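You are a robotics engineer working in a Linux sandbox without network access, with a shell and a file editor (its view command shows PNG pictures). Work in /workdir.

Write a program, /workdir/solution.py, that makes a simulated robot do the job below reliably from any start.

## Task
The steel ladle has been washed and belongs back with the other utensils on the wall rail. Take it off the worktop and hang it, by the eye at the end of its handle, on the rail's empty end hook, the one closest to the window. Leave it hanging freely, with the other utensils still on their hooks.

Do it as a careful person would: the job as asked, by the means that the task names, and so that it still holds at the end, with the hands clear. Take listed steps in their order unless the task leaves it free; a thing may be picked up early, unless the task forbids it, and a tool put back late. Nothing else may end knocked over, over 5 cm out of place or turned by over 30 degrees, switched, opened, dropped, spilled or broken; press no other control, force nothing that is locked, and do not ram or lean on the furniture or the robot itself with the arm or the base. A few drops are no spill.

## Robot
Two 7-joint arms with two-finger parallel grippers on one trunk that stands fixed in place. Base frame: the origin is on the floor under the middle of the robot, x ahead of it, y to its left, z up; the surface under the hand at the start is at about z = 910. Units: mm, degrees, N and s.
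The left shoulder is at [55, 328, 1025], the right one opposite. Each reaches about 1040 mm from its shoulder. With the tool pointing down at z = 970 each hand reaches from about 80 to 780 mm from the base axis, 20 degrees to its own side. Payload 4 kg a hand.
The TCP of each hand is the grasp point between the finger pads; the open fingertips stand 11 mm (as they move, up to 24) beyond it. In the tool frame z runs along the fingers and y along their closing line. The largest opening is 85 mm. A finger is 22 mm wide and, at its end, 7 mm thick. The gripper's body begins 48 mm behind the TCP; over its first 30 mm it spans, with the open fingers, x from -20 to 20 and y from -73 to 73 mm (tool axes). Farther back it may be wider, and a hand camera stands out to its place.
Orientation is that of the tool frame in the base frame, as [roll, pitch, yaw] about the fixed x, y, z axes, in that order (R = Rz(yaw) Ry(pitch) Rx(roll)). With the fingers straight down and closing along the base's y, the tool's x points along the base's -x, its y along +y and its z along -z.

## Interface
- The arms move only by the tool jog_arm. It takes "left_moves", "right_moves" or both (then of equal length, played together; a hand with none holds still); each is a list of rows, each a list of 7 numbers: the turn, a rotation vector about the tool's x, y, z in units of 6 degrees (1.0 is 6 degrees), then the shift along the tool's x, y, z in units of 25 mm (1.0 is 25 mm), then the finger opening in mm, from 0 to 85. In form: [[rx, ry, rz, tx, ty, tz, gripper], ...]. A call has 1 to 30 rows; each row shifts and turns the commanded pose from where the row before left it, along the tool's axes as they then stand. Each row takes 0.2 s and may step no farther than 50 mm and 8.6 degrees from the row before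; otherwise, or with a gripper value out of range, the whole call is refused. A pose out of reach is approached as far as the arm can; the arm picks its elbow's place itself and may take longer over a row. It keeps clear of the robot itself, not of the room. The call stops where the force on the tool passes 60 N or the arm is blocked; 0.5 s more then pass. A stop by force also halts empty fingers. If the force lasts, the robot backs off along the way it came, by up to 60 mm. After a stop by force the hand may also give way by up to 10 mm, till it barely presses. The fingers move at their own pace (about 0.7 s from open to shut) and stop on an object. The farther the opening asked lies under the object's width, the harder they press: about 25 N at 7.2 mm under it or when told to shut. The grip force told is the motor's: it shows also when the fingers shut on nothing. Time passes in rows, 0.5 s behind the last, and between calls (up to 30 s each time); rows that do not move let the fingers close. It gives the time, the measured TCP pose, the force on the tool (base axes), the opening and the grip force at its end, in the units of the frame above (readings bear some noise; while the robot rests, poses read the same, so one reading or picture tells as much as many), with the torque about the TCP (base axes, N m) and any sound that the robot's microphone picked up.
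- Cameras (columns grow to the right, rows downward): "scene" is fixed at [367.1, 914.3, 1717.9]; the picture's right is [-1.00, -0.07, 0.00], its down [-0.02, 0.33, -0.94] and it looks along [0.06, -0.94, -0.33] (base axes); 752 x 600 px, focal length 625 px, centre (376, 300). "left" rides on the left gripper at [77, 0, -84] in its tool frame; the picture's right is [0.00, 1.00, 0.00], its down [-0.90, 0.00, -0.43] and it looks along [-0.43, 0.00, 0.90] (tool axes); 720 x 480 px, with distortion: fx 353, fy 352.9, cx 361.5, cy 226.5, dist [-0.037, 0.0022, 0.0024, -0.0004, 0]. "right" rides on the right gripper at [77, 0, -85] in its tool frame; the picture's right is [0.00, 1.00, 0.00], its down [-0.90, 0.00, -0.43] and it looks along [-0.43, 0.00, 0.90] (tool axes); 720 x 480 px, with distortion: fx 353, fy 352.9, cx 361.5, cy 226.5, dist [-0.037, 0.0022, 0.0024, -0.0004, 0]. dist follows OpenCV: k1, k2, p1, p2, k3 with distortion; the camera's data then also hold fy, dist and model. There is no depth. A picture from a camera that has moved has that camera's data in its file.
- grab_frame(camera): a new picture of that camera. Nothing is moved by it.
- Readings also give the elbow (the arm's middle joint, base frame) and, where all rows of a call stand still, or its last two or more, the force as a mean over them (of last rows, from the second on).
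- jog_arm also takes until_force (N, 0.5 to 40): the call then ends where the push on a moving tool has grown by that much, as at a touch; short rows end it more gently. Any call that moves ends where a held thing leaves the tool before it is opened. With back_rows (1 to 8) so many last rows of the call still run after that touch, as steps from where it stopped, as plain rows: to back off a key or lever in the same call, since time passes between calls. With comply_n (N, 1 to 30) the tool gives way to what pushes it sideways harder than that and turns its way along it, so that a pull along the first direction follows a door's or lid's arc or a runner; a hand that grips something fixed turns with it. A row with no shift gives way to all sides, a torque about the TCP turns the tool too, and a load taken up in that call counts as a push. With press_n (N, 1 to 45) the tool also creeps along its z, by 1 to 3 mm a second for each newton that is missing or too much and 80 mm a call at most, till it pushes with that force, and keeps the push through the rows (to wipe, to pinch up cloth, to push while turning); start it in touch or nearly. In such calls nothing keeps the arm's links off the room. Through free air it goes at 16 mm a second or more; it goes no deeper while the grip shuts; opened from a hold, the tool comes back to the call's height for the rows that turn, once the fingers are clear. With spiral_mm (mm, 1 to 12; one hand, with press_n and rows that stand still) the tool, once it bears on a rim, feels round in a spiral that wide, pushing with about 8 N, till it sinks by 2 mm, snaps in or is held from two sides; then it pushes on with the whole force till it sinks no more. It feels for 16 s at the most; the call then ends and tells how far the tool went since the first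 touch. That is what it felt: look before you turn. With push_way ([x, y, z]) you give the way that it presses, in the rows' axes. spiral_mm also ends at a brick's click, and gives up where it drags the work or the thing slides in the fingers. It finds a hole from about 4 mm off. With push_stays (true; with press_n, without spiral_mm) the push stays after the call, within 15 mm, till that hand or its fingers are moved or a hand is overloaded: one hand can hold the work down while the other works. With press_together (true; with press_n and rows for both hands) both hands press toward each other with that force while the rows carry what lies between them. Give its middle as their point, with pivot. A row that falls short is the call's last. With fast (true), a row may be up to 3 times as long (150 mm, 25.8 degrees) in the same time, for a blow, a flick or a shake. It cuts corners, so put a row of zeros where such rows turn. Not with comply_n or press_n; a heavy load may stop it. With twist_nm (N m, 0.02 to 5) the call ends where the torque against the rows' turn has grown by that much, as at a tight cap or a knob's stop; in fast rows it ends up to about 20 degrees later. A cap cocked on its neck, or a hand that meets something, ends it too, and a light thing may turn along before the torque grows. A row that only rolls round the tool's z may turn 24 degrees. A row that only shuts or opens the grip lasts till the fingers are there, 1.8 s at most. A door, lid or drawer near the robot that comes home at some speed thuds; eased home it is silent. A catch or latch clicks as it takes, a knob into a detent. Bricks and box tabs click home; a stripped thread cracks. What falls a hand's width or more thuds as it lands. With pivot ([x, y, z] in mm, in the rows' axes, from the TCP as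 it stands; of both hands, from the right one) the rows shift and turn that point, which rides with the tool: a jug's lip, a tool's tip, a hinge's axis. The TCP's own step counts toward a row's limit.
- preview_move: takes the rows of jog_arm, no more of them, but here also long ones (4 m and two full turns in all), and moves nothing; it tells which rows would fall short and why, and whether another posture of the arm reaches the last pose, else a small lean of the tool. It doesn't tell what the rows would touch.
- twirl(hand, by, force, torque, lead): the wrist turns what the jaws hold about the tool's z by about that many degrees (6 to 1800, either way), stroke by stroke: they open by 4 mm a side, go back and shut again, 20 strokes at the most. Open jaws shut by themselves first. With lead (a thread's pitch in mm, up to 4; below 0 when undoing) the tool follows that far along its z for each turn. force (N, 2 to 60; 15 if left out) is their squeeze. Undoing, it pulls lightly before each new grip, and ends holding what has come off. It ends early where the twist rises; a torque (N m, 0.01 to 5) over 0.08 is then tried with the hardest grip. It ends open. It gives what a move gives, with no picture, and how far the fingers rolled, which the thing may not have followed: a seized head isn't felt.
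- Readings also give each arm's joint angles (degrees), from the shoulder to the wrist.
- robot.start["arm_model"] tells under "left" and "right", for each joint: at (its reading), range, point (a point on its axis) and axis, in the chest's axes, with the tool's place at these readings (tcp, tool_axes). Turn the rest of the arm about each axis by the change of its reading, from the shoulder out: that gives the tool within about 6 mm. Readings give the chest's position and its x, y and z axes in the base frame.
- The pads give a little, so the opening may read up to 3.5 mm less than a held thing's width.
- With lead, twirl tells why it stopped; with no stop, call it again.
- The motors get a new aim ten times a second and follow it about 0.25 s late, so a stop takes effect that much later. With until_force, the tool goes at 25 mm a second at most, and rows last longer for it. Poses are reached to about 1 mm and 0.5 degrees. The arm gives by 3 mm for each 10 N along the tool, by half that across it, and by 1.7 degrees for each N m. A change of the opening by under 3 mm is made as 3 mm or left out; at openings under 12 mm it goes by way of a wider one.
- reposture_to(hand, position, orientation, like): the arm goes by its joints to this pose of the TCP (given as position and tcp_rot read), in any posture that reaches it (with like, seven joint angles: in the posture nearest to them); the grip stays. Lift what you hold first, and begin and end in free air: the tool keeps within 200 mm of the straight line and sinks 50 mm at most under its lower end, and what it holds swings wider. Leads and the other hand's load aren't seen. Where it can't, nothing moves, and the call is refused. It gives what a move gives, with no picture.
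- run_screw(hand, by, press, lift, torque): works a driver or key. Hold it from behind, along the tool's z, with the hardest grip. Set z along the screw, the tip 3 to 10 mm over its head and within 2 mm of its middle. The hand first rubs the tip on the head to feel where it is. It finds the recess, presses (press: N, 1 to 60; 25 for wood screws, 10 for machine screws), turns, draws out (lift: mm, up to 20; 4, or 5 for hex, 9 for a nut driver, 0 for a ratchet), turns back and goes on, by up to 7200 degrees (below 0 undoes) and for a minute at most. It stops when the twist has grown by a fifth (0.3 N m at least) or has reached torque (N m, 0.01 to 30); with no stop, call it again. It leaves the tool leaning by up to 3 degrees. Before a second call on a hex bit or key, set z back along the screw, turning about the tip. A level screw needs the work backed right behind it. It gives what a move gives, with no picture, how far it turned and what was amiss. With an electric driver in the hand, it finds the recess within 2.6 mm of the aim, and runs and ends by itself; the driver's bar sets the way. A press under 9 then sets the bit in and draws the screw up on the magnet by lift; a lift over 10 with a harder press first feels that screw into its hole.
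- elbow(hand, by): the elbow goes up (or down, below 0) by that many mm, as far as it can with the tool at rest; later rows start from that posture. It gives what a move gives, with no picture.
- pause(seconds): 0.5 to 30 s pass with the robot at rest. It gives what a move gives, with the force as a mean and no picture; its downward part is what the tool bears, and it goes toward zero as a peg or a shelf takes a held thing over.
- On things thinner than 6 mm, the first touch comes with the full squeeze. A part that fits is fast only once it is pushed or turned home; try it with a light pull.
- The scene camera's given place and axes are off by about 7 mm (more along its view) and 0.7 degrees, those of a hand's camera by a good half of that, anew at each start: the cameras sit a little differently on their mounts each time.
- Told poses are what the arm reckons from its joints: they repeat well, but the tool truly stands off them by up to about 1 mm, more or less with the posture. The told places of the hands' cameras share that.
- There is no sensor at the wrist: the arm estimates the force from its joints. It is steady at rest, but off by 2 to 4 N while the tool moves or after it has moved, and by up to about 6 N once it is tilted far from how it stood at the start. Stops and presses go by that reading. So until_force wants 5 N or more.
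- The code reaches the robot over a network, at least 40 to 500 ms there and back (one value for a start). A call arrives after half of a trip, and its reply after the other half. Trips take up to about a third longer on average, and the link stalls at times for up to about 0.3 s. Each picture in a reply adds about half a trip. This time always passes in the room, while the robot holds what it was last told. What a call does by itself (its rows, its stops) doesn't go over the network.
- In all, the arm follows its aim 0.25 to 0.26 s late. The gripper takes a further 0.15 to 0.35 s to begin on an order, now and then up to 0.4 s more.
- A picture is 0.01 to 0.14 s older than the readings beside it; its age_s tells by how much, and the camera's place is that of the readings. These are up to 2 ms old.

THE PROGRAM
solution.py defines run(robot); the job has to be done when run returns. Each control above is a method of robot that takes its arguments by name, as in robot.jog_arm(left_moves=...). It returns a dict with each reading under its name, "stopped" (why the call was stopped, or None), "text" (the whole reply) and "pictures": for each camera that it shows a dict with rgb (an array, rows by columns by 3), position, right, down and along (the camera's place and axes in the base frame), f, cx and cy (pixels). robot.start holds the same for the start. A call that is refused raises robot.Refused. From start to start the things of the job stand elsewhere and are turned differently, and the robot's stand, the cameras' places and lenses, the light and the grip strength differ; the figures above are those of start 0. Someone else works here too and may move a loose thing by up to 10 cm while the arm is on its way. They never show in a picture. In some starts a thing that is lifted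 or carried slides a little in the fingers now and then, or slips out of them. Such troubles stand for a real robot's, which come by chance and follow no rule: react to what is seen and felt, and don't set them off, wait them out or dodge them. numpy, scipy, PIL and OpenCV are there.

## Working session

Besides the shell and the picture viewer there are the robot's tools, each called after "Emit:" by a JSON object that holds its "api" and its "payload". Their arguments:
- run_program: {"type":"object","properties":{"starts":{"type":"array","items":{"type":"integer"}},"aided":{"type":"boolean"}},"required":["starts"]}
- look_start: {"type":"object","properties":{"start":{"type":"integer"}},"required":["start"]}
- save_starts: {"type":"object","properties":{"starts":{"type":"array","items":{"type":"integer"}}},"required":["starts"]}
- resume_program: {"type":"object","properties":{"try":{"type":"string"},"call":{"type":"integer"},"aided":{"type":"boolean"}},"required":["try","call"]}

Start 0 reads:
clock: 0.0
left_position: [373.3, 335.4, 1129.1]
left_tcp_rot: [180.0, -0.1, -180.0]
left_force: [0.0, 0.0, 0.0]
left_wrist_torque: [0.0, 0.0, 0.0]
left_gripper_width: 85.3
left_gripper_force: 0.1
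left_joint angles: [-106.6, -14.7, -83.4, 89.8, -14.6, 91.9, -157.0]
left_elbow: [82.0, 219.1, 1430.0]
right_position: [374.0, -335.3, 1129.5]
right_tcp_rot: [-180.0, 0.1, 180.0]
right_force: [0.0, 0.0, 0.0]
right_wrist_torque: [0.0, 0.0, 0.0]
right_gripper_width: 85.3
right_gripper_force: 0.2
right_joint angles: [-109.7, -22.0, -76.3, 89.8, -21.5, 95.1, -147.6]
right_elbow: [104.9, -173.1, 1413.0]
chest position: [0.0, 0.2, 1024.8]
chest axes: [[1.0, 0.0, 0.0], [0.0, 1.0, 0.0], [0.0, 0.0, 1.0]]
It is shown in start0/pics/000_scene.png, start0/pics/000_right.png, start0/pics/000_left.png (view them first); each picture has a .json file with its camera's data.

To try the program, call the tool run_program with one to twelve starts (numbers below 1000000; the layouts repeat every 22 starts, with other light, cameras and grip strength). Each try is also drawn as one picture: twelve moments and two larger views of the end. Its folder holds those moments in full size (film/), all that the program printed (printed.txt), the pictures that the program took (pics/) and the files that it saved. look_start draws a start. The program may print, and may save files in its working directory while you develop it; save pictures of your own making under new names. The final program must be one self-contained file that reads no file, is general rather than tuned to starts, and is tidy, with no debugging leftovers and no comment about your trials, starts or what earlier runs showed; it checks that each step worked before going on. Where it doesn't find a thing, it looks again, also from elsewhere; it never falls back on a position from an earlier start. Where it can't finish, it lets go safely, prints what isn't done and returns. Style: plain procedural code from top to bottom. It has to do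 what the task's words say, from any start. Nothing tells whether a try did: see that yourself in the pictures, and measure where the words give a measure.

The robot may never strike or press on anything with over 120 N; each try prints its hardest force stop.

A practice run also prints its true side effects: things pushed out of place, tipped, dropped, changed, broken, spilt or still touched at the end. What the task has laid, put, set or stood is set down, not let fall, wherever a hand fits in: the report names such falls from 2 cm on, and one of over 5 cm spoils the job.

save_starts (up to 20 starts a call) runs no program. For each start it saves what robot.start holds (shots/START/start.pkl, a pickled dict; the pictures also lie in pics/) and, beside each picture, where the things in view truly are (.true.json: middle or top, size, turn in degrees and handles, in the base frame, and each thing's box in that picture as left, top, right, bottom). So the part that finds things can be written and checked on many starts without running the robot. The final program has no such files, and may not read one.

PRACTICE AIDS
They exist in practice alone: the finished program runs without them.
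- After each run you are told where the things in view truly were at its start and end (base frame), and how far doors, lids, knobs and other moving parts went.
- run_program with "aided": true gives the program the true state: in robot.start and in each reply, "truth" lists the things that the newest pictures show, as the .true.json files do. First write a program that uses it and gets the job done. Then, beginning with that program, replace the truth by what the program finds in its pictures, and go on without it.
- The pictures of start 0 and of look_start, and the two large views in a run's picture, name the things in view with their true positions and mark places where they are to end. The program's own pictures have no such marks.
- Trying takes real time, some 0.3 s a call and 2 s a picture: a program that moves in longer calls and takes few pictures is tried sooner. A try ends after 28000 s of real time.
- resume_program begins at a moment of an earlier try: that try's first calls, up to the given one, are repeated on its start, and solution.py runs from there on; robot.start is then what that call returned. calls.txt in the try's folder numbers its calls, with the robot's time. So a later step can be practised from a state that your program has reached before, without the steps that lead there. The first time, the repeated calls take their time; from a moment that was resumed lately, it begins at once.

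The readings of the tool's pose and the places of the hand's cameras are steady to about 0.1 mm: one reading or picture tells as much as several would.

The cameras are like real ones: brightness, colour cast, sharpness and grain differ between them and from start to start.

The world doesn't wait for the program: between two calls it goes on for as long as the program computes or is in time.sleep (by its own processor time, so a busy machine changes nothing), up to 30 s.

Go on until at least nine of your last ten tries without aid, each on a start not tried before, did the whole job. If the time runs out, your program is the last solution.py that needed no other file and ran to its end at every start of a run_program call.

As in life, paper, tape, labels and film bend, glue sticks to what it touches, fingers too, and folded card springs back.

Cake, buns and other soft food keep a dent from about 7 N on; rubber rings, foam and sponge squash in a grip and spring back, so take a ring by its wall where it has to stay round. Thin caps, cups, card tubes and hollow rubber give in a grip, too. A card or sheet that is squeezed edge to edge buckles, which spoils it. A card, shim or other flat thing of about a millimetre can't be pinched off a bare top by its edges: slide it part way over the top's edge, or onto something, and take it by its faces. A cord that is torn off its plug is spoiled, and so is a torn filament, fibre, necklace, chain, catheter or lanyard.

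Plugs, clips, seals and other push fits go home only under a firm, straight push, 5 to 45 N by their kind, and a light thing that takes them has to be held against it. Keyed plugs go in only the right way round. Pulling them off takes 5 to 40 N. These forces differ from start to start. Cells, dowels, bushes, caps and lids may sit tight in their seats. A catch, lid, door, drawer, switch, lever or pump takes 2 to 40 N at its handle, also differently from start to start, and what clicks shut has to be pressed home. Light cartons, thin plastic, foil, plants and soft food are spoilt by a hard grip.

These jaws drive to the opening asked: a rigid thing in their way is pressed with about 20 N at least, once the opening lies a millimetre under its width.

```bash
cd /workdir; ls -laR . | head -50; for f in start0/pics/*.json; do echo $f; cat $f; echo; done; nproc; python3 -V; pip list 2>/dev/null
```

```text
.:
total 16
drwxr-xr-x  4 agent agent 4096 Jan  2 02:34 .
drwxr-xr-x 22 root  root  4096 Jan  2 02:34 ..
drwxr-xr-x  2 agent agent 4096 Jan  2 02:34 pics
drwxr-xr-x  3 agent agent 4096 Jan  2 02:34 start0

./pics:
total 8
drwxr-xr-x 2 agent agent 4096 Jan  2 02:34 .
drwxr-xr-x 4 agent agent 4096 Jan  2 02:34 ..

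./start0:
total 12
drwxr-xr-x 3 agent agent 4096 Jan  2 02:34 .
drwxr-xr-x 4 agent agent 4096 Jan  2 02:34 ..
drwxr-xr-x 2 agent agent 4096 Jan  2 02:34 pics

./start0/pics:
total 1340
drwxr-xr-x 2 agent agent   4096 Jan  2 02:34 .
drwxr-xr-x 3 agent agent   4096 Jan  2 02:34 ..
-rw-r--r-- 1 agent agent    268 Jan  1  1970 000_left.json
-rw-r--r-- 1 agent agent 343621 Jan  1  1970 000_left.png
-rw-r--r-- 1 agent agent    273 Jan  1  1970 000_right.json
-rw-r--r-- 1 agent agent 376829 Jan  1  1970 000_right.png
-rw-r--r-- 1 agent agent    196 Jan  1  1970 000_scene.json
-rw-r--r-- 1 agent agent 629316 Jan  1  1970 000_scene.png
start0/pics/000_left.json
{"position": [295.8, 335.0, 1213.3], "right": [0.0, 1.0, 0.0004], "down": [0.9032, -0.0001, 0.4292], "along": [0.4292, 0.0003, -0.9032], "f": 353.0, "cx": 361.5, "cy": 226.5, "fy": 352.9, "dist": [-0.037, 0.0022, 0.0024, -0.0004, 0], "model": "radial", "age_s": 0.031}
start0/pics/000_right.json
{"position": [296.6, -335.4, 1214.8], "right": [-0.0013, 1.0, -0.0001], "down": [0.9021, 0.0013, 0.4315], "along": [0.4315, 0.0006, -0.9021], "f": 353.0, "cx": 361.5, "cy": 226.5, "fy": 352.9, "dist": [-0.037, 0.0022, 0.0024, -0.0004, 0], "model": "radial", "age_s": 0.026}
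start0/pics/000_scene.json
{"position": [367.1, 914.3, 1717.9], "right": [-0.9978, -0.0662, 0.0], "down": [-0.0217, 0.3273, -0.9447], "along": [0.0626, -0.9426, -0.328], "f": 625.1, "cx": 376.0, "cy": 300.0, "age_s": 0.039}
2
Python 3.13.15
```

View /workdir/start0/pics/000_scene.png

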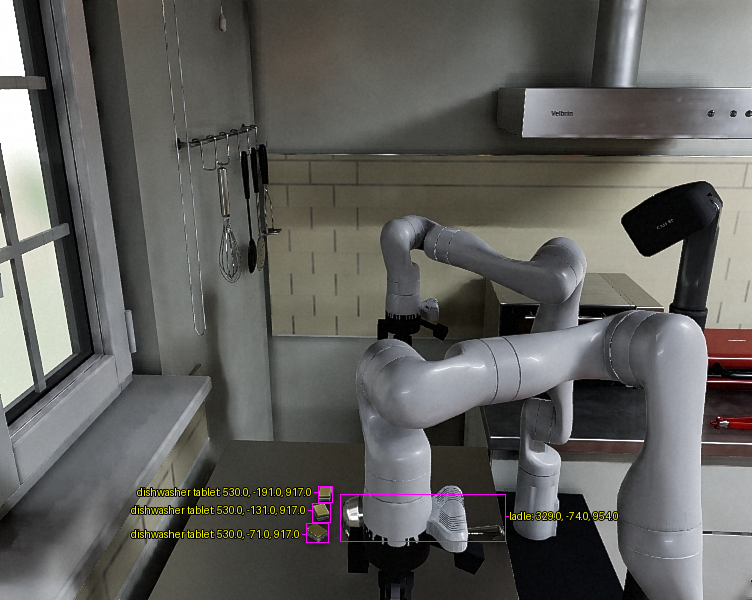

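View /workdir/start0/pics/000_right.png

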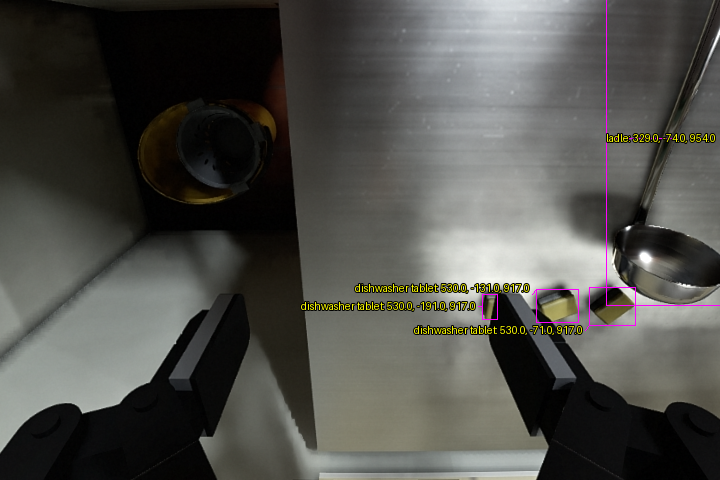

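View /workdir/start0/pics/000_left.png

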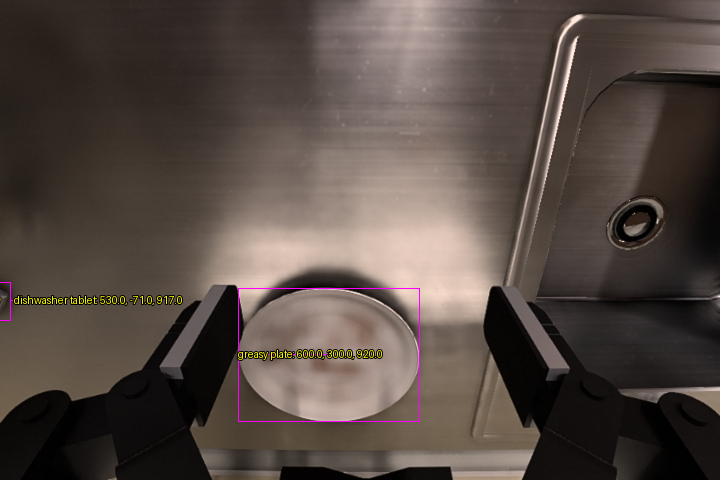

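Emit:
{"api": "save_starts", "payload": {"starts": [0,1,2,3,4,5,6,7,8,9,10,11]}}

```text
shots/0: start.pkl, pics/000_scene.true.json, pics/000_right.true.json, pics/000_left.true.json
shots/1: start.pkl, pics/000_scene.true.json, pics/000_right.true.json, pics/000_left.true.json
shots/2: start.pkl, pics/000_scene.true.json, pics/000_right.true.json, pics/000_left.true.json
shots/3: start.pkl, pics/000_scene.true.json, pics/000_right.true.json, pics/000_left.true.json
shots/4: start.pkl, pics/000_scene.true.json, pics/000_right.true.json, pics/000_left.true.json
shots/5: start.pkl, pics/000_scene.true.json, pics/000_right.true.json, pics/000_left.true.json
shots/6: start.pkl, pics/000_scene.true.json, pics/000_right.true.json, pics/000_left.true.json
shots/7: start.pkl, pics/000_scene.true.json, pics/000_right.true.json, pics/000_left.true.json
shots/8: start.pkl, pics/000_scene.true.json, pics/000_right.true.json, pics/000_left.true.json
shots/9: start.pkl, pics/000_scene.true.json, pics/000_right.true.json, pics/000_left.true.json
shots/10: start.pkl, pics/000_scene.true.json, pics/000_right.true.json, pics/000_left.true.json
shots/11: start.pkl, pics/000_scene.true.json, pics/000_right.true.json, pics/000_left.true.json
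```

```bash
cd /workdir; python3 -c "
import numpy, scipy, cv2, PIL; print(numpy.__version__, scipy.__version__, cv2.__version__, PIL.__version__)
try:
    import matplotlib; print('mpl')
except Exception as e: print(e)
"; ls -R shots | head -40; free -g
```

```text
2.3.5 1.16.1 4.12.0 12.3.0
No module named 'matplotlib'
shots:
0
1
10
11
2
3
4
5
6
7
8
9

shots/0:
pics
start.pkl

shots/0/pics:
000_left.json
000_left.png
000_left.true.json
000_right.json
000_right.png
000_right.true.json
000_scene.json
000_scene.png
000_scene.true.json

shots/1:
pics
start.pkl

shots/1/pics:
000_left.json
000_left.png
000_left.true.json
000_right.json
000_right.png
000_right.true.json
               total        used        free      shared  buff/cache   available
Mem:               3           0           3           0           0           3
Swap:              0           0           0
```

Emit:
{"api": "save_starts", "payload": {"starts": [12,13,14,15,16,17,18,19,20,21]}}

```text
shots/12: start.pkl, pics/000_scene.true.json, pics/000_right.true.json, pics/000_left.true.json
shots/13: start.pkl, pics/000_scene.true.json, pics/000_right.true.json, pics/000_left.true.json
shots/14: start.pkl, pics/000_scene.true.json, pics/000_right.true.json, pics/000_left.true.json
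shots/15: start.pkl, pics/000_scene.true.json, pics/000_right.true.json, pics/000_left.true.json
shots/16: start.pkl, pics/000_scene.true.json, pics/000_right.true.json, pics/000_left.true.json
shots/17: start.pkl, pics/000_scene.true.json, pics/000_right.true.json, pics/000_left.true.json
shots/18: start.pkl, pics/000_scene.true.json, pics/000_right.true.json, pics/000_left.true.json
shots/19: start.pkl, pics/000_scene.true.json, pics/000_right.true.json, pics/000_left.true.json
shots/20: start.pkl, pics/000_scene.true.json, pics/000_right.true.json, pics/000_left.true.json
start 21: the simulator could not run this start; take another
```

```bash
cd /workdir; cat shots/0/pics/*.true.json; python3 -c "
import pickle, pprint
s=pickle.load(open('shots/0/start.pkl','rb'))
for k,v in s.items():
    if k!='pictures': print(k, v)
print({k:{a:(b if a!='rgb' else b.shape) for a,b in v.items()} for k,v in s['pictures'].items()})
"
```

```text
{"time_s": 0.0, "things": [{"name": "ladle", "centre": [329.0, -74.0, 954.0], "size": [309.0, 82.0, 87.0], "yaw": 2.0, "tilt": 0, "foot_top_z": [910.0, 997.0], "handles": [[273.0, -75.0, 927.0]]}, {"name": "left utensil rail hook", "top": [792.0, -430.0, 1555.0], "size": [8.0, 15.0], "yaw": -90.0}, {"name": "dishwasher tablet", "centre": [530.0, -191.0, 917.0], "size": [36.0, 26.0, 15.0], "yaw": 90.0, "tilt": 0, "foot_top_z": [910.0, 925.0]}, {"name": "greasy plate", "centre": [600.0, 300.0, 920.0], "size": [200.0, 197.0, 20.0], "yaw": 90.0, "tilt": 0, "foot_top_z": [910.0, 930.0], "box": [238, 288, 419, 421]}, {"name": "dishwasher tablet", "centre": [530.0, -131.0, 917.0], "size": [36.0, 26.0, 15.0], "yaw": 115.0, "tilt": 0, "foot_top_z": [910.0, 925.0]}, {"name": "dishwasher tablet", "centre": [530.0, -71.0, 917.0], "size": [36.0, 26.0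, 15.0], "yaw": 140.0, "tilt": 0, "foot_top_z": [910.0, 925.0], "box": [-24, 282, 10, 320]}]}{"time_s": 0.0, "things": [{"name": "ladle", "centre": [329.0, -74.0, 954.0], "size": [309.0, 82.0, 87.0], "yaw": 2.0, "tilt": 0, "foot_top_z": [910.0, 997.0], "handles": [[273.0, -75.0, 927.0]], "box": [606, -30, 745, 305]}, {"name": "left utensil rail hook", "top": [792.0, -430.0, 1555.0], "size": [8.0, 15.0], "yaw": -90.0}, {"name": "dishwasher tablet", "centre": [530.0, -191.0, 917.0], "size": [36.0, 26.0, 15.0], "yaw": 90.0, "tilt": 0, "foot_top_z": [910.0, 925.0], "box": [482, 294, 497, 319]}, {"name": "greasy plate", "centre": [600.0, 300.0, 920.0], "size": [200.0, 197.0, 20.0], "yaw": 90.0, "tilt": 0, "foot_top_z": [910.0, 930.0]}, {"name": "dishwasher tablet", "centre": [530.0, -131.0, 917.0], "size": [36.0, 26.0, 15.0], "yaw": 115.0, "tilt": 0, "foot_top_z": [910.0, 925.0], "box": [536, 289, 578, 322]}, {"name": "dishwasher tablet", "centre": [530.0, -71.0, 917.0], "size": [36.0, 26.0, 15.0], "yaw": 140.0, "tilt": 0, "foot_top_z": [910.0, 925.0], "box": [589, 287, 635, 325]}]}{"time_s": 0.0, "things": [{"name": "ladle", "centre": [329.0, -74.0, 954.0], "size": [309.0, 82.0, 87.0], "yaw": 2.0, "tilt": 0, "foot_top_z": [910.0, 997.0], "handles": [[273.0, -75.0, 927.0]], "box": [340, 494, 505, 541]}, {"name": "left utensil rail hook", "top": [792.0, -430.0, 1555.0], "size": [8.0, 15.0], "yaw": -90.0}, {"name": "dishwasher tablet", "centre": [530.0, -191.0, 917.0], "size": [36.0, 26.0, 15.0], "yaw": 90.0, "tilt": 0, "foot_top_z": [910.0, 925.0], "box": [318, 486, 332, 502]}, {"name": "greasy plate", "centre": [600.0, 300.0, 920.0], "size": [200.0, 197.0, 20.0], "yaw": 90.0, "tilt": 0, "foot_top_z": [910.0, 930.0]}, {"name": "dishwasher tablet", "centre": [530.0, -131.0, 917.0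], "size": [36.0, 26.0, 15.0], "yaw": 115.0, "tilt": 0, "foot_top_z": [910.0, 925.0], "box": [312, 503, 330, 522]}, {"name": "dishwasher tablet", "centre": [530.0, -71.0, 917.0], "size": [36.0, 26.0, 15.0], "yaw": 140.0, "tilt": 0, "foot_top_z": [910.0, 925.0], "box": [306, 523, 328, 542]}]}stopped None
text clock: 0.0
left_position: [373.3, 335.4, 1129.1]
left_tcp_rot: [180.0, -0.1, -180.0]
left_force: [0.0, 0.0, 0.0]
left_wrist_torque: [0.0, 0.0, 0.0]
left_gripper_width: 85.3
left_gripper_force: 0.1
left_joint angles: [-106.6, -14.7, -83.4, 89.8, -14.6, 91.9, -157.0]
left_elbow: [82.0, 219.1, 1430.0]
right_position: [374.0, -335.3, 1129.5]
right_tcp_rot: [-180.0, 0.1, 180.0]
right_force: [0.0, 0.0, 0.0]
right_wrist_torque: [0.0, 0.0, 0.0]
right_gripper_width: 85.3
right_gripper_force: 0.2
right_joint angles: [-109.7, -22.0, -76.3, 89.8, -21.5, 95.1, -147.6]
right_elbow: [104.9, -173.1, 1413.0]
chest position: [0.0, 0.2, 1024.8]
chest axes: [[1.0, 0.0, 0.0], [0.0, 1.0, 0.0], [0.0, 0.0, 1.0]]
clock 0.0
left_position [373.3, 335.4, 1129.1]
left_tcp_rot [180.0, -0.1, -180.0]
left_force [0.0, 0.0, 0.0]
left_wrist_torque [0.0, 0.0, 0.0]
left_gripper_width 85.3
left_gripper_force 0.1
left_joint angles [-106.6, -14.7, -83.4, 89.8, -14.6, 91.9, -157.0]
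left_elbow [82.0, 219.1, 1430.0]
right_position [374.0, -335.3, 1129.5]
right_tcp_rot [-180.0, 0.1, 180.0]
right_force [0.0, 0.0, 0.0]
right_wrist_torque [0.0, 0.0, 0.0]
right_gripper_width 85.3
right_gripper_force 0.2
right_joint angles [-109.7, -22.0, -76.3, 89.8, -21.5, 95.1, -147.6]
right_elbow [104.9, -173.1, 1413.0]
chest position [0.0, 0.2, 1024.8]
chest axes [[1.0, 0.0, 0.0], [0.0, 1.0, 0.0], [0.0, 0.0, 1.0]]
arm_model {'left': {'at': [-106.59, -14.7, -83.39, 89.85, -14.58, 91.87, -157.02], 'range': [[-175.0, 175.0], [-126.0, 126.0], [-175.0, 175.0], [2.0, 145.0], [-175.0, 175.0], [-117.0, 117.0], [-175.0, 175.0]], 'point': [[60.0, 330.0, -128.4], [54.8, 328.5, 0.0], [64.0, 275.5, 203.5], [81.7, 218.7, 405.4], [276.0, 294.2, 410.4], [373.5, 335.3, 413.8], [373.4, 335.2, 246.3]], 'axis': [[0.0, 0.0, -1.0], [-0.9584, -0.2854, 0.0], [0.0724, -0.2432, 0.9673], [-0.3846, 0.888, 0.252], [0.9204, 0.3897, 0.0318], [-0.3899, 0.9209, 0.0004], [-0.001, 0.0, -1.0]], 'slides': [False, False, False, False, False, False, False], 'tcp': [373.3, 335.2, 104.3], 'tool_axes': [[-1.0, 0.0006, 0.001], [0.0006, 1.0, 0.0], [-0.001, 0.0, -1.0]]}, 'right': {'at': [-109.71, -22.01, -76.29, 89.85, -21.49, 95.15, -147.56], 'range': [[-175.0, 175.0], [-126.0, 126.0], [-175.0, 175.0], [2.0, 145.0], [-175.0, 175.0], [-117.0, 117.0], [-175.0, 175.0]], 'point': [[60.0, -330.0, -128.4], [54.9, -328.2, 0.0], [75.5, -251.8, 195.0], [105.5, -172.7, 387.8], [284.1, -279.0, 404.5], [373.3, -335.4, 414.1], [373.6, -335.3, 246.7]], 'axis': [[0.0, 0.0, 1.0], [0.9414, -0.3373, 0.0], [-0.1264, -0.3528, -0.9271], [0.5269, 0.768, -0.3641], [-0.8408, 0.5336, -0.0913], [0.5358, 0.8444, 0.0007], [-0.0017, 0.0002, 1.0]], 'slides': [False, False, False, False, False, False, False], 'tcp': [373.9, -335.3, 104.6], 'tool_axes':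 [[-1.0, -0.0007, -0.0017], [-0.0007, 1.0, -0.0003], [0.0017, -0.0002, -1.0]]}}
{'scene': {'position': array([ 367.1,  914.3, 1717.9]), 'right': array([-0.9978, -0.0662,  0.    ]), 'down': array([-0.0217,  0.3273, -0.9447]), 'along': array([ 0.0626, -0.9426, -0.328 ]), 'f': 625.1, 'cx': 376.0, 'cy': 300.0, 'age_s': 0.039, 'rgb': (600, 752, 3)}, 'right': {'position': array([ 296.6, -335.4, 1214.8]), 'right': array([-1.3e-03,  1.0e+00, -1.0e-04]), 'down': array([0.9021, 0.0013, 0.4315]), 'along': array([ 4.315e-01,  6.000e-04, -9.021e-01]), 'f': 353.0, 'cx': 361.5, 'cy': 226.5, 'fy': 352.9, 'dist': array([-0.037 ,  0.0022,  0.0024, -0.0004,  0.    ]), 'model': 'radial', 'age_s': 0.026, 'rgb': (480, 720, 3)}, 'left': {'position': array([ 295.8,  335. , 1213.3]), 'right': array([0.e+00, 1.e+00, 4.e-04]), 'down': array([ 9.032e-01, -1.000e-04,  4.292e-01]), 'along': array([ 4.292e-01,  3.000e-04, -9.032e-01]), 'f': 353.0, 'cx': 361.5, 'cy': 226.5, 'fy': 352.9, 'dist': array([-0.037 ,  0.0022,  0.0024, -0.0004,  0.    ]), 'model': 'radial', 'age_s': 0.031, 'rgb': (480, 720, 3)}}
```

```bash
cd /workdir; python3 -c "
import json,pickle
for i in range(21):
    t=json.load(open(f'shots/{i}/pics/000_scene.true.json'))['things']
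    s=pickle.load(open(f'shots/{i}/start.pkl','rb'))
    print(i, s['left_position'], s['right_position'], s['chest position'], s['pictures']['scene']['position'], s['pictures']['scene']['along'])
    for a in t:
        if 'ladle' in a['name'] or 'hook' in a['name']: print('    ',{k:v for k,v in a.items() if k!='box'})
    print('     ',[(a['name'][:14],a.get('centre',a.get('top'))) for a in t if not('ladle' in a['name'] or 'hook' in a['name'])])
"
python3 -c "
import cv2,numpy as np
for g in range(3):
    ims=[]
    for i in range(g*7,g*7+7):
        a=[cv2.imread(f'/workdir/shots/{i}/pics/000_{c}.png') for c in ('scene','left','right')]
        a=[cv2.resize(x,(int(x.shape[1]*270/x.shape[0]),270),interpolation=cv2.INTER_AREA) for x in a]
        r=np.hstack([a[0],a[2],a[1]]); cv2.putText(r,str(i),(5,25),0,1,(0,255,255),2); ims.append(r)
    cv2.imwrite(f'/workdir/pics/ov{g}.png',np.vstack(ims))
"
```

```text
0 [373.3, 335.4, 1129.1] [374.0, -335.3, 1129.5] [0.0, 0.2, 1024.8] [ 367.1  914.3 1717.9] [ 0.0626 -0.9426 -0.328 ]
     {'name': 'ladle', 'centre': [329.0, -74.0, 954.0], 'size': [309.0, 82.0, 87.0], 'yaw': 2.0, 'tilt': 0, 'foot_top_z': [910.0, 997.0], 'handles': [[273.0, -75.0, 927.0]]}
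     {'name': 'left utensil rail hook', 'top': [792.0, -430.0, 1555.0], 'size': [8.0, 15.0], 'yaw': -90.0}
      [('dishwasher tab', [530.0, -191.0, 917.0]), ('greasy plate', [600.0, 300.0, 920.0]), ('dishwasher tab', [530.0, -131.0, 917.0]), ('dishwasher tab', [530.0, -71.0, 917.0])]
1 [373.4, 335.8, 1129.3] [373.6, -335.3, 1129.2] [-0.1, 0.1, 1024.6] [ 378.3 1715.2 1672.8] [ 0.0671 -0.9838 -0.1664]
     {'name': 'ladle', 'centre': [446.0, -176.0, 954.0], 'size': [309.0, 82.0, 87.0], 'yaw': 110.0, 'tilt': 0, 'foot_top_z': [910.0, 997.0], 'handles': [[464.0, -229.0, 927.0]]}
     {'name': 'left utensil rail hook', 'top': [892.0, -430.0, 1555.0], 'size': [8.0, 15.0], 'yaw': -90.0}
      [('dishwasher tab', [630.0, -191.0, 917.0]), ('dishwasher tab', [630.0, -131.0, 917.0]), ('greasy plate', [700.0, 300.0, 920.0]), ('dishwasher tab', [630.0, -71.0, 917.0])]
2 [373.4, 335.4, 1129.5] [373.6, -335.6, 1129.5] [0.0, 0.0, 1024.6] [-415.1 -559.6 1599.3] [ 0.8578  0.4181 -0.299 ]
     {'name': 'ladle', 'centre': [291.0, -232.0, 954.0], 'size': [309.0, 82.0, 87.0], 'yaw': -26.0, 'tilt': 0, 'foot_top_z': [910.0, 997.0], 'handles': [[241.0, -206.0, 927.0]]}
     {'name': 'left utensil rail hook', 'top': [792.0, -430.0, 1555.0], 'size': [8.0, 15.0], 'yaw': -90.0}
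      [('dishwasher tab', [530.0, -191.0, 917.0]), ('greasy plate', [600.0, 300.0, 920.0]), ('dishwasher tab', [530.0, -131.0, 917.0]), ('dishwasher tab', [530.0, -71.0, 917.0]), ('top kitchen si', [416.0, -48.0, 786.0])]
3 [373.3, 336.1, 1129.4] [373.8, -334.9, 1129.5] [-0.0, -0.0, 1024.9] [-375.2 -564.8 1579.6] [ 0.8693  0.4521 -0.2   ]
     {'name': 'ladle', 'centre': [398.0, -115.0, 954.0], 'size': [309.0, 82.0, 87.0], 'yaw': 79.0, 'tilt': 0, 'foot_top_z': [910.0, 997.0], 'handles': [[387.0, -170.0, 927.0]]}
     {'name': 'left utensil rail hook', 'top': [792.0, -430.0, 1555.0], 'size': [8.0, 15.0], 'yaw': -90.0}
      [('dishwasher tab', [530.0, -191.0, 917.0]), ('greasy plate', [600.0, 300.0, 920.0]), ('dishwasher tab', [530.0, -131.0, 917.0]), ('dishwasher tab', [530.0, -71.0, 917.0])]
4 [373.7, 336.2, 1129.5] [373.3, -335.3, 1129.3] [-0.0, 0.1, 1024.7] [-503.8 -508.3 1606. ] [ 0.8584  0.4496 -0.247 ]
     {'name': 'ladle', 'centre': [269.0, 83.0, 954.0], 'size': [309.0, 82.0, 87.0], 'yaw': 96.0, 'tilt': 0, 'foot_top_z': [910.0, 997.0], 'handles': [[273.0, 27.0, 927.0]]}
     {'name': 'left utensil rail hook', 'top': [842.0, -430.0, 1555.0], 'size': [8.0, 15.0], 'yaw': -90.0}
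      [('dishwasher tab', [580.0, -191.0, 917.0]), ('greasy plate', [650.0, 300.0, 920.0]), ('dishwasher tab', [580.0, -131.0, 917.0]), ('dishwasher tab', [580.0, -71.0, 917.0])]
5 [373.5, 335.4, 1129.5] [373.8, -335.3, 1129.1] [0.2, -0.1, 1024.8] [ 214.1  951.1 1588. ] [ 0.1889 -0.9445 -0.2688]
     {'name': 'ladle', 'centre': [301.0, 27.0, 954.0], 'size': [309.0, 82.0, 87.0], 'yaw': 76.0, 'tilt': 0, 'foot_top_z': [910.0, 997.0], 'handles': [[287.0, -27.0, 927.0]]}
     {'name': 'left utensil rail hook', 'top': [792.0, -430.0, 1555.0], 'size': [8.0, 15.0], 'yaw': -90.0}
      [('dishwasher tab', [530.0, -191.0, 917.0]), ('greasy plate', [600.0, 300.0, 920.0]), ('dishwasher tab', [530.0, -131.0, 917.0]), ('dishwasher tab', [530.0, -71.0, 917.0])]
6 [373.2, 335.5, 1129.5] [374.4, -334.8, 1129.7] [-0.2, 0.0, 1024.8] [ 226.  2120.5 2076.5] [ 0.0853 -0.9469 -0.31  ]
     {'name': 'ladle', 'centre': [286.0, 12.0, 949.0], 'size': [309.0, 82.0, 87.0], 'yaw': -19.0, 'tilt': 3, 'foot_top_z': [898.0, 1000.0], 'handles': [[234.0, 30.0, 920.0]]}
     {'name': 'left utensil rail hook', 'top': [792.0, -430.0, 1555.0], 'size': [8.0, 15.0], 'yaw': -90.0}
      [('dishwasher tab', [530.0, -191.0, 917.0]), ('greasy plate', [600.0, 300.0, 920.0]), ('dishwasher tab', [530.0, -131.0, 917.0]), ('dishwasher tab', [530.0, -71.0, 917.0])]
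7 [373.4, 335.2, 1129.4] [373.5, -334.9, 1129.0] [0.3, -0.0, 1024.9] [-799.9 -595.6 1638.7] [ 0.9331  0.2623 -0.2462]
     {'name': 'ladle', 'centre': [317.0, -284.0, 954.0], 'size': [309.0, 82.0, 87.0], 'yaw': 56.0, 'tilt': 0, 'foot_top_z': [910.0, 997.0], 'handles': [[285.0, -330.0, 927.0]]}
     {'name': 'left utensil rail hook', 'top': [792.0, -480.0, 1555.0], 'size': [8.0, 15.0], 'yaw': -90.0}
      [('dishwasher tab', [530.0, -241.0, 917.0]), ('dishwasher tab', [530.0, -181.0, 917.0]), ('greasy plate', [600.0, 250.0, 920.0]), ('dishwasher tab', [530.0, -121.0, 917.0]), ('top kitchen si', [416.0, -98.0, 786.0])]
8 [373.3, 335.8, 1129.7] [373.2, -335.5, 1128.9] [-0.0, -0.1, 1024.7] [-459.  -513.1 1634.3] [ 0.8796  0.3846 -0.2801]
     {'name': 'ladle', 'centre': [310.0, 28.0, 954.0], 'size': [309.0, 82.0, 87.0], 'yaw': -98.0, 'tilt': 0, 'foot_top_z': [910.0, 997.0], 'handles': [[319.0, 83.0, 927.0]]}
     {'name': 'left utensil rail hook', 'top': [842.0, -430.0, 1555.0], 'size': [8.0, 15.0], 'yaw': -90.0}
      [('dishwasher tab', [580.0, -191.0, 917.0]), ('greasy plate', [650.0, 300.0, 920.0]), ('dishwasher tab', [580.0, -131.0, 917.0]), ('dishwasher tab', [580.0, -71.0, 917.0])]
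9 [373.1, 335.2, 1128.8] [373.8, -335.1, 1129.3] [-0.0, -0.1, 1024.9] [ 458.7 -812.4 2057.3] [ 0.1971  0.6239 -0.7562]
     {'name': 'ladle', 'centre': [372.0, -197.0, 954.0], 'size': [309.0, 82.0, 87.0], 'yaw': 6.0, 'tilt': 0, 'foot_top_z': [910.0, 997.0], 'handles': [[316.0, -202.0, 927.0]]}
     {'name': 'left utensil rail hook', 'top': [842.0, -430.0, 1555.0], 'size': [8.0, 15.0], 'yaw': -90.0}
      [('dishwasher tab', [580.0, -191.0, 917.0]), ('greasy plate', [650.0, 300.0, 920.0]), ('dishwasher tab', [580.0, -131.0, 917.0]), ('dishwasher tab', [580.0, -71.0, 917.0])]
10 [373.4, 335.6, 1129.7] [373.9, -335.5, 1129.1] [-0.1, 0.1, 1024.8] [ -59.2 1630.7 1822. ] [ 0.2523 -0.9311 -0.2634]
     {'name': 'ladle', 'centre': [254.0, 9.0, 954.0], 'size': [309.0, 82.0, 87.0], 'yaw': -94.0, 'tilt': 0, 'foot_top_z': [910.0, 997.0], 'handles': [[259.0, 65.0, 927.0]]}
     {'name': 'left utensil rail hook', 'top': [792.0, -480.0, 1555.0], 'size': [8.0, 15.0], 'yaw': -90.0}
      [('dishwasher tab', [530.0, -241.0, 917.0]), ('dishwasher tab', [530.0, -181.0, 917.0]), ('greasy plate', [600.0, 250.0, 920.0]), ('dishwasher tab', [530.0, -121.0, 917.0]), ('top kitchen si', [416.0, -98.0, 786.0])]
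11 [373.5, 335.5, 1129.2] [373.9, -335.3, 1129.3] [0.1, 0.0, 1024.8] [ 206.2  938.6 1577.2] [ 0.1862 -0.954  -0.2348]
     {'name': 'ladle', 'centre': [425.0, -56.0, 954.0], 'size': [309.0, 82.0, 87.0], 'yaw': -172.0, 'tilt': 0, 'foot_top_z': [910.0, 997.0], 'handles': [[481.0, -50.0, 927.0]]}
     {'name': 'left utensil rail hook', 'top': [892.0, -480.0, 1555.0], 'size': [8.0, 15.0], 'yaw': -90.0}
      [('dishwasher tab', [630.0, -241.0, 917.0]), ('dishwasher tab', [630.0, -181.0, 917.0]), ('dishwasher tab', [630.0, -121.0, 917.0]), ('greasy plate', [700.0, 250.0, 920.0]), ('top kitchen si', [516.0, -98.0, 786.0])]
12 [374.0, 335.3, 1129.3] [373.7, -335.3, 1129.4] [-0.0, -0.1, 1024.6] [-505.8 -381.5 1764.8] [ 0.893   0.1573 -0.4216]
     {'name': 'ladle', 'centre': [291.0, -172.0, 954.0], 'size': [309.0, 82.0, 87.0], 'yaw': -124.0, 'tilt': 0, 'foot_top_z': [910.0, 997.0], 'handles': [[323.0, -126.0, 927.0]]}
     {'name': 'left utensil rail hook', 'top': [792.0, -430.0, 1555.0], 'size': [8.0, 15.0], 'yaw': -90.0}
      [('dishwasher tab', [530.0, -191.0, 917.0]), ('greasy plate', [600.0, 300.0, 920.0]), ('dishwasher tab', [530.0, -131.0, 917.0]), ('dishwasher tab', [530.0, -71.0, 917.0]), ('top kitchen si', [416.0, -48.0, 786.0])]
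13 [373.3, 335.3, 1129.6] [373.5, -335.9, 1129.4] [-0.1, -0.2, 1024.8] [-394.6 -551.6 1598.4] [ 0.875   0.4305 -0.2214]
     {'name': 'ladle', 'centre': [422.0, -215.0, 954.0], 'size': [309.0, 82.0, 87.0], 'yaw': -174.0, 'tilt': 0, 'foot_top_z': [910.0, 997.0], 'handles': [[478.0, -210.0, 927.0]]}
     {'name': 'left utensil rail hook', 'top': [892.0, -430.0, 1555.0], 'size': [8.0, 15.0], 'yaw': -90.0}
      [('dishwasher tab', [630.0, -191.0, 917.0]), ('dishwasher tab', [630.0, -131.0, 917.0]), ('greasy plate', [700.0, 300.0, 920.0]), ('dishwasher tab', [630.0, -71.0, 917.0])]
14 [373.5, 335.4, 1129.3] [373.8, -334.9, 1129.4] [-0.2, -0.1, 1024.7] [-1196.8  -625.3  1882.2] [ 0.9052  0.2924 -0.3085]
     {'name': 'ladle', 'centre': [338.0, -206.0, 954.0], 'size': [309.0, 82.0, 87.0], 'yaw': 161.0, 'tilt': 0, 'foot_top_z': [910.0, 997.0], 'handles': [[391.0, -225.0, 927.0]]}
     {'name': 'left utensil rail hook', 'top': [842.0, -430.0, 1555.0], 'size': [8.0, 15.0], 'yaw': -90.0}
      [('dishwasher tab', [580.0, -191.0, 917.0]), ('greasy plate', [650.0, 300.0, 920.0]), ('dishwasher tab', [580.0, -131.0, 917.0]), ('dishwasher tab', [580.0, -71.0, 917.0])]
15 [373.3, 336.3, 1129.4] [373.6, -335.1, 1129.3] [0.0, 0.2, 1024.7] [ -26.9  928.7 1519.5] [ 0.3518 -0.8942 -0.2769]
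     {'name': 'ladle', 'centre': [285.0, 220.0, 954.0], 'size': [309.0, 82.0, 87.0], 'yaw': 77.0, 'tilt': 0, 'foot_top_z': [910.0, 997.0], 'handles': [[271.0, 166.0, 927.0]]}
     {'name': 'left utensil rail hook', 'top': [842.0, -430.0, 1555.0], 'size': [8.0, 15.0], 'yaw': -90.0}
      [('dishwasher tab', [580.0, -191.0, 917.0]), ('greasy plate', [650.0, 300.0, 920.0]), ('dishwasher tab', [580.0, -131.0, 917.0]), ('dishwasher tab', [580.0, -71.0, 917.0])]
16 [373.5, 335.4, 1129.7] [373.9, -335.2, 1129.2] [0.0, 0.1, 1024.7] [ 176.7  854.2 1766. ] [ 0.2341 -0.8856 -0.4013]
     {'name': 'ladle', 'centre': [405.0, 9.0, 954.0], 'size': [309.0, 82.0, 87.0], 'yaw': -95.0, 'tilt': 0, 'foot_top_z': [910.0, 997.0], 'handles': [[411.0, 65.0, 927.0]]}
     {'name': 'left utensil rail hook', 'top': [842.0, -430.0, 1555.0], 'size': [8.0, 15.0], 'yaw': -90.0}
      [('dishwasher tab', [580.0, -191.0, 917.0]), ('greasy plate', [650.0, 300.0, 920.0]), ('dishwasher tab', [580.0, -71.0, 917.0])]
17 [373.3, 335.9, 1129.6] [374.1, -335.8, 1129.5] [0.0, -0.0, 1025.0] [ -64.9 1948.8 2286.3] [ 0.2523 -0.884  -0.3936]
     {'name': 'ladle', 'centre': [411.0, -40.0, 954.0], 'size': [309.0, 82.0, 87.0], 'yaw': -24.0, 'tilt': 0, 'foot_top_z': [910.0, 997.0], 'handles': [[360.0, -16.0, 927.0]]}
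     {'name': 'left utensil rail hook', 'top': [892.0, -430.0, 1555.0], 'size': [8.0, 15.0], 'yaw': -90.0}
      [('dishwasher tab', [630.0, -191.0, 917.0]), ('dishwasher tab', [630.0, -131.0, 917.0]), ('greasy plate', [700.0, 300.0, 920.0]), ('dishwasher tab', [630.0, -71.0, 917.0])]
18 [373.6, 335.6, 1129.6] [373.8, -335.2, 1129.5] [-0.1, -0.0, 1024.8] [ 408.1 1262.8 1830. ] [ 0.059  -0.9476 -0.3139]
     {'name': 'ladle', 'centre': [463.0, -91.0, 954.0], 'size': [309.0, 82.0, 87.0], 'yaw': 124.0, 'tilt': 0, 'foot_top_z': [910.0, 997.0], 'handles': [[493.0, -138.0, 927.0]]}
     {'name': 'left utensil rail hook', 'top': [892.0, -430.0, 1555.0], 'size': [8.0, 15.0], 'yaw': -90.0}
      [('dishwasher tab', [630.0, -191.0, 917.0]), ('dishwasher tab', [630.0, -131.0, 917.0]), ('greasy plate', [700.0, 300.0, 920.0]), ('dishwasher tab', [630.0, -71.0, 917.0])]
19 [373.6, 335.5, 1129.4] [373.6, -335.5, 1129.2] [0.1, 0.1, 1024.7] [ 435.3  938.6 1766.6] [-0.0734 -0.8982 -0.4335]
     {'name': 'ladle', 'centre': [288.0, 175.0, 954.0], 'size': [309.0, 82.0, 87.0], 'yaw': 83.0, 'tilt': 0, 'foot_top_z': [910.0, 997.0], 'handles': [[279.0, 120.0, 927.0]]}
     {'name': 'left utensil rail hook', 'top': [842.0, -430.0, 1555.0], 'size': [8.0, 15.0], 'yaw': -90.0}
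      [('dishwasher tab', [580.0, -191.0, 917.0]), ('greasy plate', [650.0, 300.0, 920.0]), ('dishwasher tab', [580.0, -131.0, 917.0]), ('dishwasher tab', [580.0, -71.0, 917.0])]
20 [374.5, 335.3, 1129.8] [374.0, -335.4, 1129.7] [0.0, 0.0, 1024.6] [ 207.8 1688.3 1674.6] [ 0.1227 -0.9754 -0.1834]
     {'name': 'ladle', 'centre': [372.0, -35.0, 954.0], 'size': [309.0, 82.0, 87.0], 'yaw': -78.0, 'tilt': 0, 'foot_top_z': [910.0, 997.0], 'handles': [[362.0, 20.0, 927.0]]}
     {'name': 'left utensil rail hook', 'top': [792.0, -430.0, 1555.0], 'size': [8.0, 15.0], 'yaw': -90.0}
      [('dishwasher tab', [530.0, -191.0, 917.0]), ('greasy plate', [600.0, 300.0, 920.0]), ('dishwasher tab', [530.0, -131.0, 917.0]), ('dishwasher tab', [530.0, -71.0, 917.0])]
```

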